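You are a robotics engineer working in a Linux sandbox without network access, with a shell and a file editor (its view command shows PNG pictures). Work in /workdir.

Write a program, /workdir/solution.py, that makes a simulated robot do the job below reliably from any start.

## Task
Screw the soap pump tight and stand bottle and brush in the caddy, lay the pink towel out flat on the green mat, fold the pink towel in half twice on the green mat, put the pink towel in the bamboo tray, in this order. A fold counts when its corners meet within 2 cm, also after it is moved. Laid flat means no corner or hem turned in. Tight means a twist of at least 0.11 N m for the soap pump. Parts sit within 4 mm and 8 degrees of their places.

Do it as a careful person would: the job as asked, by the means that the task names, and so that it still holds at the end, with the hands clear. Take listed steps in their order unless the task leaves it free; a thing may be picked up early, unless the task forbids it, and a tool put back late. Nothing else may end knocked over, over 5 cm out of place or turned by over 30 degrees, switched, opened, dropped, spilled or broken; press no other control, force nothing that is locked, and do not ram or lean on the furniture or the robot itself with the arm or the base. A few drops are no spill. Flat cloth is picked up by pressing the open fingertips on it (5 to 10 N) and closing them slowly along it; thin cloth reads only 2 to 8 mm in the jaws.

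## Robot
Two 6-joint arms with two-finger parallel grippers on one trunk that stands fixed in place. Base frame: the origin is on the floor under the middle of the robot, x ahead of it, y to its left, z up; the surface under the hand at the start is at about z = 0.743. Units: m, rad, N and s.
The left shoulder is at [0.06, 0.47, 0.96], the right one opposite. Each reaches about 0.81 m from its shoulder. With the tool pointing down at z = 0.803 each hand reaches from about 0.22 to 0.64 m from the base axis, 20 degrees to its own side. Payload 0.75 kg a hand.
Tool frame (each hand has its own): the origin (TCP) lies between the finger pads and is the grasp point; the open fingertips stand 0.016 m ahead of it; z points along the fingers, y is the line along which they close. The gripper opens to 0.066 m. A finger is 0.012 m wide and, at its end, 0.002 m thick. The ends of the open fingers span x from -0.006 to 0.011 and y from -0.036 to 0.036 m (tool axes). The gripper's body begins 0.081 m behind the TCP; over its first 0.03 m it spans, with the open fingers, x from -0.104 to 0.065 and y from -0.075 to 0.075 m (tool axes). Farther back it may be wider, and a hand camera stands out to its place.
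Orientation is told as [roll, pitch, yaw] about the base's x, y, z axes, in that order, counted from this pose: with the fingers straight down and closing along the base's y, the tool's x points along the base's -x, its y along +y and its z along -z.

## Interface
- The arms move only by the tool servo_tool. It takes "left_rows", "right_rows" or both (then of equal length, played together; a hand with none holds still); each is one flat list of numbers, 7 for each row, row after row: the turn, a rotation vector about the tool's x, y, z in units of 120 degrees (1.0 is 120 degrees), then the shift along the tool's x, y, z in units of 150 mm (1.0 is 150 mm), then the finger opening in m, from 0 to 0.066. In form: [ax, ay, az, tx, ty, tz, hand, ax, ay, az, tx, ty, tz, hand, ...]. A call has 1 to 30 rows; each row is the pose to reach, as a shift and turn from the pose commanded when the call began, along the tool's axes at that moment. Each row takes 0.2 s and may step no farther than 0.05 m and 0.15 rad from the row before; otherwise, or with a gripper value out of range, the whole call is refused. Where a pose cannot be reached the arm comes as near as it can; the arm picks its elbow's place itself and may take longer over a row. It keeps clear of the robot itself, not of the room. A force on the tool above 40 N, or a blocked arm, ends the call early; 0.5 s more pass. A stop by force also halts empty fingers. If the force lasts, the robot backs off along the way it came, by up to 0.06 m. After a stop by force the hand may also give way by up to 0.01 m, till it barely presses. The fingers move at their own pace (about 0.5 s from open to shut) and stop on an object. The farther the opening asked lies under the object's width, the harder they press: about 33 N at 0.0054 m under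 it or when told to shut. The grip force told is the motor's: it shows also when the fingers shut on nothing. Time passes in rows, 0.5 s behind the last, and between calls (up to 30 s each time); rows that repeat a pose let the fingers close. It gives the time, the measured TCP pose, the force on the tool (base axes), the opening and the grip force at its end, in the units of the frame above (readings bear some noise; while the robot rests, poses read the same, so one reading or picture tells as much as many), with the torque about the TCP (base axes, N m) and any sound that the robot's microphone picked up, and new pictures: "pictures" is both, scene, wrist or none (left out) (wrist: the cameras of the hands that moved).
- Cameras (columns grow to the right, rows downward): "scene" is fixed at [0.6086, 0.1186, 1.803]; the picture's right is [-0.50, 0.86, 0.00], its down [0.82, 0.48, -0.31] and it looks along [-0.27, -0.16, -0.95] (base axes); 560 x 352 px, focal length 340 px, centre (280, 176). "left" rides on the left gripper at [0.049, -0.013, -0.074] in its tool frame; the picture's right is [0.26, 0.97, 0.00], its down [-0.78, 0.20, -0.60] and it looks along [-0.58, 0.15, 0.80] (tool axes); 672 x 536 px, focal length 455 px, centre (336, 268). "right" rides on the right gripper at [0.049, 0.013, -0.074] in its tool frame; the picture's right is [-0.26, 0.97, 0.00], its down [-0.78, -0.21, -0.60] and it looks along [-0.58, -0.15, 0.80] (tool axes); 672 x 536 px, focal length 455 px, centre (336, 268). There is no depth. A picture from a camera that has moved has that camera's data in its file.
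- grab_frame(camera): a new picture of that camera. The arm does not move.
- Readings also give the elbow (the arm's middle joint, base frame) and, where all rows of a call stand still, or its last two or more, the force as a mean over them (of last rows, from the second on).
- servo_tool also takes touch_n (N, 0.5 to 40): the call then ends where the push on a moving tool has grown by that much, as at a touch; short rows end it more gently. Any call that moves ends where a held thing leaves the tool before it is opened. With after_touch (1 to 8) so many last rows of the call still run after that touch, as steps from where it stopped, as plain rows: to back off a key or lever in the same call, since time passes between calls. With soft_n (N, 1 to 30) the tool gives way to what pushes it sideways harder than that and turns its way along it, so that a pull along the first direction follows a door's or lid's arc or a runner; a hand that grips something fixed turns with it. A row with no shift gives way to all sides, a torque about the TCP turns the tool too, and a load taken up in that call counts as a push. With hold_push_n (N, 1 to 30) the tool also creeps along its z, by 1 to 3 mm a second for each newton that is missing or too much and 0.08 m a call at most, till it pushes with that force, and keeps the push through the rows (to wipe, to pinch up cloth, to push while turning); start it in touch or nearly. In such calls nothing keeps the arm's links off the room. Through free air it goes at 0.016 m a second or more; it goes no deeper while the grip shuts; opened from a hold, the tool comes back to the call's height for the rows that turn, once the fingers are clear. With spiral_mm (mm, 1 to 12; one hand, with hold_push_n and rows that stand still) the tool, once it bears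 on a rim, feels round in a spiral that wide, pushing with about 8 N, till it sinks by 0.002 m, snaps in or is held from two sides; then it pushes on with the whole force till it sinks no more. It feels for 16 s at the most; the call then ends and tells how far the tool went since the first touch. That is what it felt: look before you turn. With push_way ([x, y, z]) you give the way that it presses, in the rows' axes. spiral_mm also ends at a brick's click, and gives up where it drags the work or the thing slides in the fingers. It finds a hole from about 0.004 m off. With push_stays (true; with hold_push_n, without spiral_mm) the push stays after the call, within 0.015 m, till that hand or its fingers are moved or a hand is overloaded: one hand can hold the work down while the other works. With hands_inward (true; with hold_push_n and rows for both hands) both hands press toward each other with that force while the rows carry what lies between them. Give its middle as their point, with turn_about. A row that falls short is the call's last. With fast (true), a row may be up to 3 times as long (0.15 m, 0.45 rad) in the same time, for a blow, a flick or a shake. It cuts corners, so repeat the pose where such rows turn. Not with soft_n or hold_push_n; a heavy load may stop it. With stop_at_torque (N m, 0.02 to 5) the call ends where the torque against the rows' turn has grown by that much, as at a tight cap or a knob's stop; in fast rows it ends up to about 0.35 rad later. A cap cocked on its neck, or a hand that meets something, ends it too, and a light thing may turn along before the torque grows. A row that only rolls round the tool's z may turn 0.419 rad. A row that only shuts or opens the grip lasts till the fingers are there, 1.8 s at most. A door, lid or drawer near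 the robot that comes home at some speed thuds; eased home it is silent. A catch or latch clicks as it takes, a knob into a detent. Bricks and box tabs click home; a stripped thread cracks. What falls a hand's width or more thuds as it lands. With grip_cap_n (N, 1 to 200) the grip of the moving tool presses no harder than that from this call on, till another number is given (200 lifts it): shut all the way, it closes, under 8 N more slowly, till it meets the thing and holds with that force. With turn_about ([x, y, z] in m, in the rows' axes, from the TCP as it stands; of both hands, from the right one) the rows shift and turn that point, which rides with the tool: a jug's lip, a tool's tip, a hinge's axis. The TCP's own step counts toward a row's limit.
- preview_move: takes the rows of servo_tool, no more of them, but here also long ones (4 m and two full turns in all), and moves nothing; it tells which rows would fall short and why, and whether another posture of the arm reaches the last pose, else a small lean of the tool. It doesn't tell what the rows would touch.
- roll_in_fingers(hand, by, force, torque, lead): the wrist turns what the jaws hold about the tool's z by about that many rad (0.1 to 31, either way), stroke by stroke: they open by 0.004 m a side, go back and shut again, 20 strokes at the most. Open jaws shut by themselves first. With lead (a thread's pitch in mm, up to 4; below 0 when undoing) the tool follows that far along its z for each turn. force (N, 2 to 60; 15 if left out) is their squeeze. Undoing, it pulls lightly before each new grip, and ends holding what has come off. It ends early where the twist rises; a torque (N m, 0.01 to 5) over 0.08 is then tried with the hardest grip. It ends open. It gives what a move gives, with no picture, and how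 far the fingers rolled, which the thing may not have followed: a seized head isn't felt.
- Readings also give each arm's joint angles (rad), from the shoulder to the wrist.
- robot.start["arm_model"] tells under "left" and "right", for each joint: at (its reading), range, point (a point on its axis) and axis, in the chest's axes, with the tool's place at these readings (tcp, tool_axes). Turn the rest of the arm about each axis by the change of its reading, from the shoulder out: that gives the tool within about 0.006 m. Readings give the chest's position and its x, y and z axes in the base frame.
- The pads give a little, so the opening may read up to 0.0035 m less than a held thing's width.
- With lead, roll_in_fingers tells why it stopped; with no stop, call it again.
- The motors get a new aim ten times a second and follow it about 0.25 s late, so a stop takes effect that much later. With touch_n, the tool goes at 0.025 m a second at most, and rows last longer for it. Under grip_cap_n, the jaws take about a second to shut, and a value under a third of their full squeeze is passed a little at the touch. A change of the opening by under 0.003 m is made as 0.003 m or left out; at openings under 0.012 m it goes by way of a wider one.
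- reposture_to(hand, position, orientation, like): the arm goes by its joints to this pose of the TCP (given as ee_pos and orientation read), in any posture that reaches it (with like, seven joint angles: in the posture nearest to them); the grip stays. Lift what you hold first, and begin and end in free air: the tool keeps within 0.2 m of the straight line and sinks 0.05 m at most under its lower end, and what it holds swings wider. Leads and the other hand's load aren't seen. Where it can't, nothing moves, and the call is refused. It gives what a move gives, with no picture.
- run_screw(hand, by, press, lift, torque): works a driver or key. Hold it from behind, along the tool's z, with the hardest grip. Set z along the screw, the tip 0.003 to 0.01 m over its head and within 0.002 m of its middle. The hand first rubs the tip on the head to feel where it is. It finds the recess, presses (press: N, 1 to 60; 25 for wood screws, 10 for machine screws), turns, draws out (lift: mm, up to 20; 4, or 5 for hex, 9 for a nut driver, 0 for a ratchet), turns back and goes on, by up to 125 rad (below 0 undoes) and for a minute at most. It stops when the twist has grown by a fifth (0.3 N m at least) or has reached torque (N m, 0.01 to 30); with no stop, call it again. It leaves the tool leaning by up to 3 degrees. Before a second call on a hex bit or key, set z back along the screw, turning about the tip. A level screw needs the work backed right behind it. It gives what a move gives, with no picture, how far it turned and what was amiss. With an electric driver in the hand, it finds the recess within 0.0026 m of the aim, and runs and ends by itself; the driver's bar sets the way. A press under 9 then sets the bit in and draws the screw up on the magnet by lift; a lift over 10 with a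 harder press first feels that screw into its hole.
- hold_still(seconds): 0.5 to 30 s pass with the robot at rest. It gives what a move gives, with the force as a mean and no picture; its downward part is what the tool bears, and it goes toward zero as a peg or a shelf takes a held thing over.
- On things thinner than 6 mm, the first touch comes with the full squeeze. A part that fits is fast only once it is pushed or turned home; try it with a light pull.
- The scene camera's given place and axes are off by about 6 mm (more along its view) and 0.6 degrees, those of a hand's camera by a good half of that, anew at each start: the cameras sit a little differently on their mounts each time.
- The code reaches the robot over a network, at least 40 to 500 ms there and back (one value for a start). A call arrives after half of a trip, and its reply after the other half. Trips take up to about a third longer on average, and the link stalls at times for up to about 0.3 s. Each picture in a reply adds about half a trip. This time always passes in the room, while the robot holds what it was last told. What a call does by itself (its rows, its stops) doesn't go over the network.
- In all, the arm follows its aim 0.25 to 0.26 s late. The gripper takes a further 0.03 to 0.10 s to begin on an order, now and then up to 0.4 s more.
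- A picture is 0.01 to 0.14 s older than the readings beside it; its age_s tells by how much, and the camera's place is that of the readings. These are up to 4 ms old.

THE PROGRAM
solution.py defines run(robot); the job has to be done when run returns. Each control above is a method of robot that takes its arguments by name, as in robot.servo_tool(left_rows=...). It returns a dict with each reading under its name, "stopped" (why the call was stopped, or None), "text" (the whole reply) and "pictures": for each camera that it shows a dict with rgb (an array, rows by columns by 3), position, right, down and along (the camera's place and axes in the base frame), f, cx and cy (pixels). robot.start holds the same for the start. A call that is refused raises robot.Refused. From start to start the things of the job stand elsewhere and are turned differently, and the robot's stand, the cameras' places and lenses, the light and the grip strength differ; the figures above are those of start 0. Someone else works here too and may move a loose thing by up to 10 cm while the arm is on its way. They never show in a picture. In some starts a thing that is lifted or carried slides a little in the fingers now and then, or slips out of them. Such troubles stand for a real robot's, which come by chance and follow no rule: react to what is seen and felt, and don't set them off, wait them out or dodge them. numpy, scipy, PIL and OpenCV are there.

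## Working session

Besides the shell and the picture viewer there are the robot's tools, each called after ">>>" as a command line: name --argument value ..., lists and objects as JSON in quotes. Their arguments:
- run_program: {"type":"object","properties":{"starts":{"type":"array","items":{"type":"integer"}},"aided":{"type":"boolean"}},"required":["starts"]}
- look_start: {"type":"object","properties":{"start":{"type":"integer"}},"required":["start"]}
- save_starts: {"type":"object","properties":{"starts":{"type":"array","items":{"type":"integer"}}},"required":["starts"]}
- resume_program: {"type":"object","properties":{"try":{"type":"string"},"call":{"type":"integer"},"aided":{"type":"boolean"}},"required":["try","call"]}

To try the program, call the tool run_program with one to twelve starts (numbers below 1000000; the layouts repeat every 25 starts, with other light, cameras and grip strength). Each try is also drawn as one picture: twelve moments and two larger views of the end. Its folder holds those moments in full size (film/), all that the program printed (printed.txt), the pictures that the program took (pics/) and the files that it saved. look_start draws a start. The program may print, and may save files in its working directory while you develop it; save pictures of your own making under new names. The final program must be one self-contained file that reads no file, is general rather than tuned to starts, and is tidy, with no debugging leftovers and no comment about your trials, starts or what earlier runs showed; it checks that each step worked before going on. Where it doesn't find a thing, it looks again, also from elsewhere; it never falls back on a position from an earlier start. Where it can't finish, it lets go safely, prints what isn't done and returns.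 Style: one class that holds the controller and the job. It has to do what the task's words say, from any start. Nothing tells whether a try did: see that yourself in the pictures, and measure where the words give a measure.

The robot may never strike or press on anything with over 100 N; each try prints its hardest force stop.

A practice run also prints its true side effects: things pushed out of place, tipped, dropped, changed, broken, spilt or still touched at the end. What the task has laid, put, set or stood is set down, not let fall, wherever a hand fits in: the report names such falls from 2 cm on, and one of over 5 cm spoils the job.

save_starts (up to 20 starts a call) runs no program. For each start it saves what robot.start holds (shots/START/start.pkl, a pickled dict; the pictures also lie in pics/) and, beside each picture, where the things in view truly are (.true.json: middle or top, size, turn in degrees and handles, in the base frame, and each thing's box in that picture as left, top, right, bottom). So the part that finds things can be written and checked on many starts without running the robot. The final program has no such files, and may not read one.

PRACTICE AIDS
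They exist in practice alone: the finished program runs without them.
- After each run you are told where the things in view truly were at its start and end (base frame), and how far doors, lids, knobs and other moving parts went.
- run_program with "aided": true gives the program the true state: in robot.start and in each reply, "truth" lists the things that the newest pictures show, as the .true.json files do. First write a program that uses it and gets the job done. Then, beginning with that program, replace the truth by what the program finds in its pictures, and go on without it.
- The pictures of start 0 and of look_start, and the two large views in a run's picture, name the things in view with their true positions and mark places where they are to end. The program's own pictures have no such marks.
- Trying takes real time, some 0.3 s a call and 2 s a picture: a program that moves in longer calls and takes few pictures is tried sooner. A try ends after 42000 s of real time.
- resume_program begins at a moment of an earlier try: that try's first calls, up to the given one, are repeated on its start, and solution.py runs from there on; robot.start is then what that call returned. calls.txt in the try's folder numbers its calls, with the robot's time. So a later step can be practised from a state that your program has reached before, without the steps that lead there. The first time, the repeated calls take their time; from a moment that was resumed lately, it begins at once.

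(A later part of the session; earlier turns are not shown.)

```bash
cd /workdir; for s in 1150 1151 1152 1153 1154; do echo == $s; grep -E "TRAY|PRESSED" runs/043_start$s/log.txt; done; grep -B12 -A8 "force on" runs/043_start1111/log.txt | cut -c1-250
```

```text
== 1150
[273.9] TRAY laid 18.4 [[0, 0, 0], [-6, -10, 9], [-3, 2, 29], [-12, -14, 22]]
[282.6] PRESSED 22.0 [[0, 0, 0], [-9, -9, 2], [-2, 5, 6], [-13, -14, 8]]
[288.2] TRAY pat18 19.7 [[0, 0, 0], [-7, -10, 5], [-3, 3, 23], [-11, -15, 11]]
[297.3] PRESSED 19.7 [[0, 0, 0], [-8, -7, 7], [0, 7, 12], [-10, -10, 18]]
[302.9] TRAY pat35 17.9 [[0, 0, 0], [-7, -10, 4], [-1, 1, 17], [-9, -15, 11]]
[816.8] TRAY laid 10.8 [[0, 0, 0], [5, -1, 12], [6, 9, 17], [1, 5, 29]]
[825.8] PRESSED 12.1 [[0, 0, 0], [5, 1, 11], [5, 11, 13], [-3, 8, 26]]
[831.4] TRAY pat35 11.7 [[0, 0, 0], [5, 0, 11], [6, 10, 15], [2, 5, 25]]
[840.4] PRESSED 11.7 [[0, 0, 0], [5, 0, 3], [6, 10, 7], [2, 5, 10]]
[846.2] TRAY pat18 11.7 [[0, 0, 0], [5, -1, 9], [6, 10, 14], [2, 4, 20]]
[1237.2] TRAY laid 16.0 [[0, 0, 0], [-1, 16, 4], [-7, 5, 10], [-9, 5, 16]]
[1246.0] PRESSED 17.0 [[0, 0, 0], [-1, 16, 3], [-8, 4, 4], [-9, 1, 10]]
[1251.7] TRAY pat18 16.6 [[0, 0, 0], [0, 16, 8], [-7, 4, 11], [-7, 1, 16]]
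[1260.7] PRESSED 17.9 [[0, 0, 0], [-2, 17, 5], [-9, 4, 9], [-10, 1, 16]]
[1266.3] TRAY pat35 19.3 [[0, 0, 0], [0, 17, 7], [-6, 4, 11], [-7, -1, 15]]
== 1151
[366.1] TRAY laid 11.3 [[0, 0, 0], [0, -3, 14], [10, 1, 15], [2, -7, 22]]
[375.0] PRESSED 14.8 [[0, 0, 0], [2, 2, 6], [13, 7, 8], [3, -2, 18]]
[380.7] TRAY pat35 13.6 [[0, 0, 0], [2, 0, 9], [13, 4, 13], [5, -6, 17]]
[389.6] PRESSED 15.0 [[0, 0, 0], [3, 0, 2], [14, 5, 2], [5, -7, 10]]
[395.1] TRAY pat18 14.6 [[0, 0, 0], [2, 0, 7], [14, 4, 11], [6, -7, 15]]
[789.6] TRAY laid 12.0 [[0, 0, 0], [-3, 3, 8], [9, 3, 12], [0, 3, 22]]
[798.5] PRESSED 14.0 [[0, 0, 0], [-2, 3, 4], [12, 4, 6], [1, 3, 15]]
[804.1] TRAY pat18 15.0 [[0, 0, 0], [-2, 3, 7], [13, 4, 11], [1, 0, 18]]
[812.7] PRESSED 15.1 [[0, 0, 0], [-2, 3, 6], [13, 5, 12], [-1, 1, 19]]
[818.2] TRAY pat35 15.0 [[0, 0, 0], [-2, 3, 6], [13, 4, 12], [1, -2, 17]]
== 1152
[823.9] TRAY laid 6.7 [[0, 0, 0], [0, 5, 6], [-3, -1, 14], [1, 1, 21]]
[832.3] PRESSED 5.4 [[0, 0, 0], [-1, 5, 4], [-3, 0, 8], [0, 1, 14]]
[837.9] TRAY pat18 6.7 [[0, 0, 0], [0, 5, 6], [-3, -1, 11], [2, -1, 18]]
[846.2] PRESSED 5.7 [[0, 0, 0], [0, 5, 7], [-4, 1, 14], [0, 3, 22]]
[851.5] TRAY pat35 6.7 [[0, 0, 0], [0, 4, 6], [-3, -2, 13], [3, -2, 19]]
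[1216.7] TRAY laid 7.3 [[0, 0, 0], [2, -3, 5], [7, -2, 14], [5, 2, 26]]
[1225.1] PRESSED 5.8 [[0, 0, 0], [1, -3, 8], [5, -1, 14], [0, 2, 23]]
[1230.4] TRAY pat35 6.7 [[0, 0, 0], [1, -5, 5], [6, -3, 10], [4, -2, 18]]
[1238.8] PRESSED 6.3 [[0, 0, 0], [2, -4, 5], [6, -2, 11], [3, 0, 17]]
[1244.2] TRAY pat18 8.5 [[0, 0, 0], [3, -4, 5], [8, -3, 10], [5, -1, 18]]
== 1153
[923.8] TRAY laid 14.4 [[0, 0, 0], [3, 2, 5], [6, 8, 17], [-2, -4, 16]]
[932.2] PRESSED 16.1 [[0, 0, 0], [2, 3, 6], [6, 9, 10], [-2, -5, 15]]
[937.6] TRAY pat35 17.0 [[0, 0, 0], [2, 3, 5], [6, 10, 13], [-2, -5, 15]]
[945.2] PRESSED 18.4 [[0, 0, 0], [4, 4, 2], [7, 11, 5], [-2, -5, 9]]
[950.6] TRAY pat18 17.0 [[0, 0, 0], [4, 5, 3], [7, 11, 12], [-1, -4, 15]]
[1494.0] TRAY laid 14.0 [[0, 0, 0], [2, 3, 5], [8, -4, 14], [3, -11, 9]]
[1502.8] PRESSED 18.1 [[0, 0, 0], [4, 2, 1], [11, -1, 4], [6, -16, 6]]
== 1154
[562.7] TRAY laid 18.4 [[0, 0, 0], [4, 12, 6], [4, 18, 18], [6, 9, 20]]
[572.7] PRESSED 21.4 [[0, 0, 0], [5, 14, 3], [4, 21, 5], [7, 11, 12]]
[578.8] TRAY pat18 22.1 [[0, 0, 0], [6, 14, 5], [7, 21, 13], [9, 9, 15]]
[587.7] PRESSED 23.1 [[0, 0, 0], [6, 16, 4], [7, 22, 7], [9, 10, 14]]
[593.9] TRAY pat35 23.1 [[0, 0, 0], [7, 16, 4], [7, 22, 11], [9, 9, 14]]
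[1045.2] TRAY laid 11.2 [[0, 0, 0], [1, -3, 10], [8, 3, 20], [-3, 5, 29]]
[1054.1] PRESSED 13.0 [[0, 0, 0], [0, -1, 6], [6, 9, 18], [-5, 11, 22]]
[1060.1] TRAY pat35 11.0 [[0, 0, 0], [0, -1, 6], [8, 6, 16], [-3, 7, 23]]
[1069.8] PRESSED 11.3 [[0, 0, 0], [0, -1, 5], [8, 7, 11], [-3, 8, 13]]
[1075.7] TRAY pat18 10.6 [[0, 0, 0], [1, -2, 6], [9, 5, 14], [-1, 6, 22]]
[1495.2] TRAY laid 17.5 [[0, 0, 0], [8, -13, 12], [11, -6, 20], [12, 4, 37]]
[287.4] grip brush 28.3 [ 9.8 -0.2 59.6]
[294.1]   see brush [214.9, 347.6, 795.1] tilt 0 err [-2.0, -1.5, 2.1] q 0.90 moved [-0.1, -0.3, -0.2]
[294.1]   see caddy with the bottle [279.5, 327.8, 739.2] tilt 0 err [-1.5, -2.2, -0.8] q 0.60 moved [0.8, 0.8, 0.1]
[296.2]   see brush [243.0, 336.2, 786.5] tilt 0 err [-2.7, -0.8, 2.5] q 1.00 moved [0.1, -0.1, -0.2]
[296.2]   see caddy with the bottle [279.2, 328.1, 739.1] tilt 0 err [-1.8, -1.9, -0.9] q 0.86 moved [-0.3, 0.3, -0.0]
[301.9] settled [-0.2 -0.3 -0.3]
[306.0]   see brush [247.6, 334.9, 776.8] tilt 2 err [-2.3, -1.6, 4.8] q 0.96 moved [-3.3, 0.8, 3.4]
[306.0]   see caddy with the bottle [280.1, 328.2, 738.9] tilt 0 err [-0.9, -1.8, -1.1] q 0.91 moved [0.9, 0.1, -0.3]
[306.0] sunk [-2.3  2.2 -4. ]
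[307.8]   see brush [245.6, 338.8, 785.9] tilt 0 err [-3.4, -1.3, 2.9] q 1.00 moved [0.3, -0.3, -0.3]
[307.8]   see caddy with the bottle [279.5, 328.3, 738.5] tilt 0 err [-1.6, -1.7, -1.5] q 0.82 moved [-0.7, 0.1, -0.3]
[315.6] settled [-0.2 -0.3  0.2]
[328.1] left 2 at [248.8 336.3 807. ] err [ 2.6 -2.1  7.9] F [-4.6, 2.7, 6.9] w 26.9 stopped in row 2 (left hand): the force on the tool passed its limit at 48 N (the readings are from after the stop); the commanded pose is now the measured one
[328.1]   see brush [245.8, 336.7, 753.0] tilt 1 err [-2.6, -1.9, 3.0] q 0.99 moved [0.4, 0.4, 3.6]
[328.1]   see caddy with the bottle [279.9, 328.0, 738.9] tilt 0 err [-1.1, -1.0, -1.1] q 0.38 moved [0.5, -0.4, 0.4]
[328.1] sunk [-0.8  0.2 19.9]
[333.0]   see brush [245.2, 337.0, 752.4] tilt 0 err [-1.8, -2.0, 2.4] q 0.93 moved [0.2, 0.1, 5.5]
[333.0] IN brush
[335.0] DONE
```

```bash
cd /workdir; python3 - <<'E'
import re,glob,numpy as np
for f in sorted(glob.glob('runs/043_start115*/log.txt')):
    L=open(f).read().split('\n')
    for i,l in enumerate(L):
        if 'RETRY' in l and 'lowest layer stayed' in l:
            o=[int(x) for x in re.findall(r'\d',[m for m in L[:i] if '] order' in m][-1].split('order')[1])]
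            for key in ('@before','@shut','@lifted'):
                m=[m for m in L[:i] if key in m][-1]; d=eval(m.split(key)[1]); C=np.array(d[0])[o]
                print(f[9:18],key,np.int32(C[0]).tolist(),np.int32(C[1:]-C[0]).tolist(),np.int32(d[1]['right']).tolist(),d[2]['right'])
E
grep -n "def pink_mask" -A8 dev/src/c_cloth.py; grep -h "gripview" runs/038_start90[0-3]/log.txt | head -20
```

```text
start1150 @before [473, -445, 750] [[-7, -10, 4], [-1, 1, 17], [-9, -15, 11]] [272, -585, 1055] 65.8
start1150 @shut [466, -451, 754] [[0, 0, 6], [-5, 7, 30], [-2, -3, 14]] [447, -438, 749] 7.0
start1150 @lifted [460, -447, 778] [[0, 0, 6], [-5, 8, 30], [-2, -3, 13]] [441, -434, 772] 7.0
start1150 @before [466, -463, 749] [[5, -1, 9], [6, 10, 14], [2, 4, 20]] [271, -584, 1058] 65.8
start1150 @shut [471, -452, 753] [[-4, -8, 18], [-6, 4, 20], [-16, 3, 43]] [449, -442, 748] 7.7
start1150 @lifted [459, -448, 775] [[-4, -8, 18], [-5, 4, 20], [-15, 3, 44]] [437, -438, 771] 7.7
start1150 @before [470, -455, 751] [[0, 17, 7], [-6, 4, 11], [-7, -1, 15]] [274, -585, 1061] 66.0
start1150 @shut [464, -451, 763] [[-5, 14, 3], [-1, 6, 9], [-3, 3, 15]] [449, -435, 747] 7.5
start1150 @lifted [457, -446, 788] [[-5, 15, 3], [-2, 7, 8], [-3, 3, 15]] [441, -429, 772] 7.5
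start1151 @before [446, -455, 749] [[2, 0, 7], [14, 4, 11], [6, -7, 15]] [269, -584, 1058] 66.0
start1151 @shut [448, -454, 753] [[2, 2, 15], [8, 2, 13], [3, -5, 21]] [441, -440, 748] 8.4
start1151 @lifted [440, -449, 776] [[3, 2, 14], [8, 3, 13], [4, -5, 21]] [434, -434, 770] 8.4
start1151 @before [452, -461, 752] [[-2, 3, 6], [13, 4, 12], [1, -2, 17]] [269, -582, 1058] 66.0
start1151 @shut [456, -454, 756] [[-4, 2, 10], [8, 0, 17], [-3, 0, 28]] [446, -439, 748] 8.7
start1151 @lifted [449, -451, 780] [[-5, 2, 10], [8, 1, 16], [-3, 1, 28]] [439, -435, 771] 8.5
start1152 @before [440, -463, 749] [[0, 4, 6], [-3, -2, 13], [3, -2, 19]] [269, -587, 1058] 66.0
start1152 @shut [444, -461, 756] [[-5, 1, 6], [-4, -3, 17], [-5, -2, 28]] [434, -441, 749] 10.9
start1152 @lifted [438, -456, 781] [[-4, 2, 5], [-3, -3, 16], [-4, -1, 28]] [428, -436, 774] 10.7
start1152 @before [455, -456, 749] [[3, -4, 5], [8, -3, 10], [5, -1, 18]] [267, -584, 1058] 66.0
start1152 @shut [458, -448, 756] [[2, -6, 6], [9, -3, 23], [-1, -4, 28]] [450, -429, 749] 9.9
start1152 @lifted [448, -446, 780] [[3, -6, 6], [10, -3, 23], [0, -4, 29]] [440, -428, 773] 9.9
start1153 @before [506, -452, 750] [[4, 5, 3], [7, 11, 12], [-1, -4, 15]] [271, -582, 1055] 65.9
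start1153 @shut [507, -447, 752] [[2, 3, 2], [0, 7, 17], [-1, 0, 29]] [496, -432, 749] 7.9
start1153 @lifted [498, -443, 775] [[2, 3, 3], [0, 7, 17], [0, 0, 29]] [488, -428, 773] 7.9
start1154 @before [511, -461, 754] [[7, 16, 4], [7, 22, 11], [9, 9, 14]] [270, -583, 1059] 66.0
start1154 @shut [514, -456, 761] [[3, 9, 3], [-1, 11, 12], [6, 4, 21]] [494, -445, 747] 8.2
start1154 @lifted [505, -452, 786] [[3, 9, 2], [-1, 11, 12], [6, 4, 21]] [484, -441, 772] 8.2
start1154 @before [518, -455, 754] [[1, -2, 6], [9, 5, 14], [-1, 6, 22]] [271, -584, 1062] 66.0
start1154 @shut [519, -450, 758] [[2, -1, 6], [7, 2, 14], [-1, 6, 28]] [501, -447, 751] 8.6
start1154 @lifted [512, -447, 781] [[2, -1, 6], [7, 2, 13], [-2, 6, 28]] [494, -444, 773] 8.6
15:def pink_mask(view):
16-    bright, red, blue = colours(view.rgb, view.white)
17-    pink = (red > 0.12) & (red + blue > 0.14) & (blue > -0.12) & (bright * np.expm1(red) > 0.05)
18-    return (opened(pink, 3) > 0) & ~finger_mask(view)
19-
20-
21-def cloth_map(views, z):
22-    """Two maps of the table: where the towel is, and where it surely is not. Later views overrule earlier ones."""
23-    cloth, bare = np.zeros((2,) + GRID.shape[:2], bool)
[600.9] gripview 137 5046
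[669.2] gripview 153 85859
[921.7] gripview 209 5242
[1258.4] gripview 282 1943
[1582.4] gripview 354 2905
[1651.3] gripview 370 77655
[2022.6] gripview 448 5111
[2092.1] gripview 464 84190
[2550.5] gripview 556 4522
[2615.0] gripview 572 84171
[303.2] gripview 66 1924
[377.0] gripview 82 89805
[797.0] gripview 160 2021
[865.0] gripview 176 79457
[1618.9] gripview 309 410
[1687.8] gripview 325 85045
[2298.8] gripview 438 8497
[2367.9] gripview 454 90786
[367.9] gripview 89 2740
[428.2] gripview 105 92856
```

```bash
cd /workdir/dev && ls; wc -l src/*; cat exp/all5.py
```

```text
__pycache__
base.py
build.sh
cal
cal_poses.pkl
calib.py
cs
design.py
devbase.py
ed.py
exp
final.py
final_031.py
final_037.py
final_040.py
fing.py
gen_cal.py
kin.py
lib.py
m1.png
m2.png
mock.py
mont.py
old_towel.py
old_towel5.py
old_towel6.py
pk.py
replay.py
src
strip.py
t1.py
t2.py
t3.py
t4.py
t5.py
   332 src/a_head.py
   295 src/b_things.py
   197 src/c_cloth.py
   336 src/j_motion.py
   494 src/m_things.py
   567 src/p_towel.py
     4 src/z_run.py
  2225 total
class P(Dev):
    def truth_line(self,*a): pass
    def state(self,n): pass
    def plan_drops(self):
        self.rng=np.random.default_rng(self.variant); kinds=['soap bottle carry','soap pump lay','soap pump stand','soap pump seat',DISPENSER.name+' seat','brush seat']
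        self.todo={k for k in kinds if self.rng.random()<.5}; self.kind=None; self.say('PLAN',sorted(self.todo))
    def carry(self,*a):
        caller=sys._getframe(1).f_code.co_name; up=stands(self.things[self.cargo.name])
        self.kind=self.cargo.name+(' seat' if caller=='seat' else ' carry' if up else ' lay')
        try: return super().carry(*a)
        finally: self.kind=None
    def follow(self,paths,openings=None,free=True,**o):
        kind=self.kind if hasattr(self,'kind') else None
        if sys._getframe(1).f_code.co_name=='stand_up' and self.cargo: kind=self.cargo.name+' stand'
        if kind and kind in self.todo and 'left' in paths and len(paths['left'])>3:
            self.todo.discard(kind); path=list(paths['left']); n=len(path); r=int(self.rng.uniform(.1,.9)*n)
            self.say('DROP',kind,'%d/%d'%(r,n),mm(placed(forward(self.arm['left'].links,path[r]),self.held[0])).tolist())
            w=self.width('left'); s=super().follow({'left':path[:r+1]},None,free,**o)
            if s: return s
            self.set_fingers('left',min(OPEN,w+.006),3); self.set_fingers('left',0.0,4)
            self.look('scene'); t=self.true_pose(self.cargo); self.say('FELL',t and [t[k] for k in('centre','tilt','yaw')],'width',mm(self.width('left')))
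            return 'dropped'
        return super().follow(paths,openings,free,**o)
    def stand_in_caddy(self,shape,caddy):
        super().stand_in_caddy(shape,caddy); self.say('IN',shape.name)

class T(Dev):
    count=0
    def transfer(self,sheet,corner,ground,floor,frame):
        signs=np.sign((sheet.middle-corner)@sheet.axes); inward=unit(sheet.axes[:,:2]@signs[:2])
        middles=at_height(corner,ground)+np.outer([.02,.032],inward)
        axes=self.pinch_axes('right',middles[1],heading(inward)+np.pi/2,margin=.008)
        grip=SimpleNamespace(middles=middles+.005*abs(axes[2,0])*UP,axes=axes,span=OPEN,lift=.025*(UP+.3*inward),firm=.4)
        self.mark('before'); self.come_over({'right':grip})
        if not self.pinch({'right':grip}): raise RuntimeError('not picked')
        v=self.look('right'); beyond=pink_mask(v)[:int(project(self.arm['right'].camera,FINGERTIP)[1])]
        if beyond.sum()>20000: raise RuntimeError('the lowest layer stayed')
        here,swing=at_height(grip.middles[-1],ground),about_z(wrap(heading(frame@[-1,1,0])-heading(inward)))
        pull,drop=unit(at_height(here-sheet.middle,0)),.135+norm((here-sheet.middle)[:2])
        pitched=turn(.45*np.cross(pull,UP))@grip.axes
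        self.carry_cloth({'right':[here-.04*pull+.14*UP,here-.06*pull+(drop+.04)*UP]},{'right':[pitched]*2},.025)
        middle=floor+frame@[-.01,.003,0]; off=lambda p:swing@at_height(p-sheet.middle,0)
        end=middle+off(grip.middles[-1])+(grip.middles[-1][2]-ground)*UP
        path=[at_height(end,floor[2]+h)-b*swing@pull for b,h in((drop,drop+.04),(drop-.005,drop-.005),(.1,.105),(.03,.035))]
        self.carry_cloth({'right':path+[end+.006*UP]},{'right':[swing@pitched]*3+[swing@grip.axes]*2},.025)
        self.slide_fingers({'right':[end+.004*UP]*5},.058); self.rise('right')
        return middle+off(corner)
    def look_down(self,corner,frame,name):
        view,ways=self.inspect({'right':corner})['right'],np.array([frame[:,0],-frame[:,1]]); self.mark(name); self.report('TRAY '+name)
        top,outer=stack_corner(view,corner-.005*ways.sum(0),ways)
        self.say('VIEW',view.n,mm(top).tolist(),mm(outer).tolist(),float(mm(norm(outer-top))),float(mm(corner_spread(view,outer,ways,top))),'%.3f'%creased_share(view,top,ways))
        return top,outer
    def pat(self,corner,floor,frame,depth,opening):
        inward=unit(frame@[-1,1,0]); spot=at_height(corner+depth*inward,floor[2]+4*LAYER)
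        axes=self.pinch_axes('right',spot,heading(inward)+np.pi/2,margin=.008)
        self.come_over({'right':SimpleNamespace(middles=[spot],axes=axes)})
        self.trace({'right':spot+np.outer([.05,.025],UP)},{'right':[axes]*2},openings={'right':opening})
        self.press({'right':spot},{'right':axes},1); self.mark('pressed'); self.report('PRESSED')
        self.trace({'right':[spot+.03*UP]},{'right':[axes]},.01,free=False); self.rise('right')
    def stow(self,corner):
        ground=MAT_Z
        for k in range(5):
            sheet=self.survey(4); floor,frame=self.find_tray() if k==0 else (floor,frame)
            if sheet.area>.31*TOWEL.prod(): raise RuntimeError('layers')
            corner=self.transfer(sheet,corner,ground,floor,frame); ground=floor[2]
            top,corner=self.look_down(corner,frame,'laid')
            self.count+=1; kinds=[(.018,.012),(.035,.026)][::1 if (self.count+self.variant)%2 else -1]
            for depth,opening in kinds:
                self.pat(top,floor,frame,depth,opening); top,corner=self.look_down(corner,frame,'pat%d'%(1000*depth))
            self.rise('right')
            C=np.array(self.truths['pink towel']['own_corners'])
            if norm(C[:,None,:2]-C[:,:2]).max()>.026: break
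        self.steps_done=3; raise RuntimeError('again')
def run(robot):
    variant=int(os.getcwd().split('start')[-1])
    j=(P if variant<1150 else T)(robot); j.cap=2700 if variant<1150 else 4200
    try:
        j.calibrate()
        if variant<1150: j.plan_drops(); j.fill_caddy(); j.say('DONE')
        else: j.steps_done=3; j.persist(j.drop_towel,j.put_towel_away,attempts=20)
    except TimeUp: j.say('TIMEUP')
    except RuntimeError as e: j.say('FAILED',e); j.stand_down()
```

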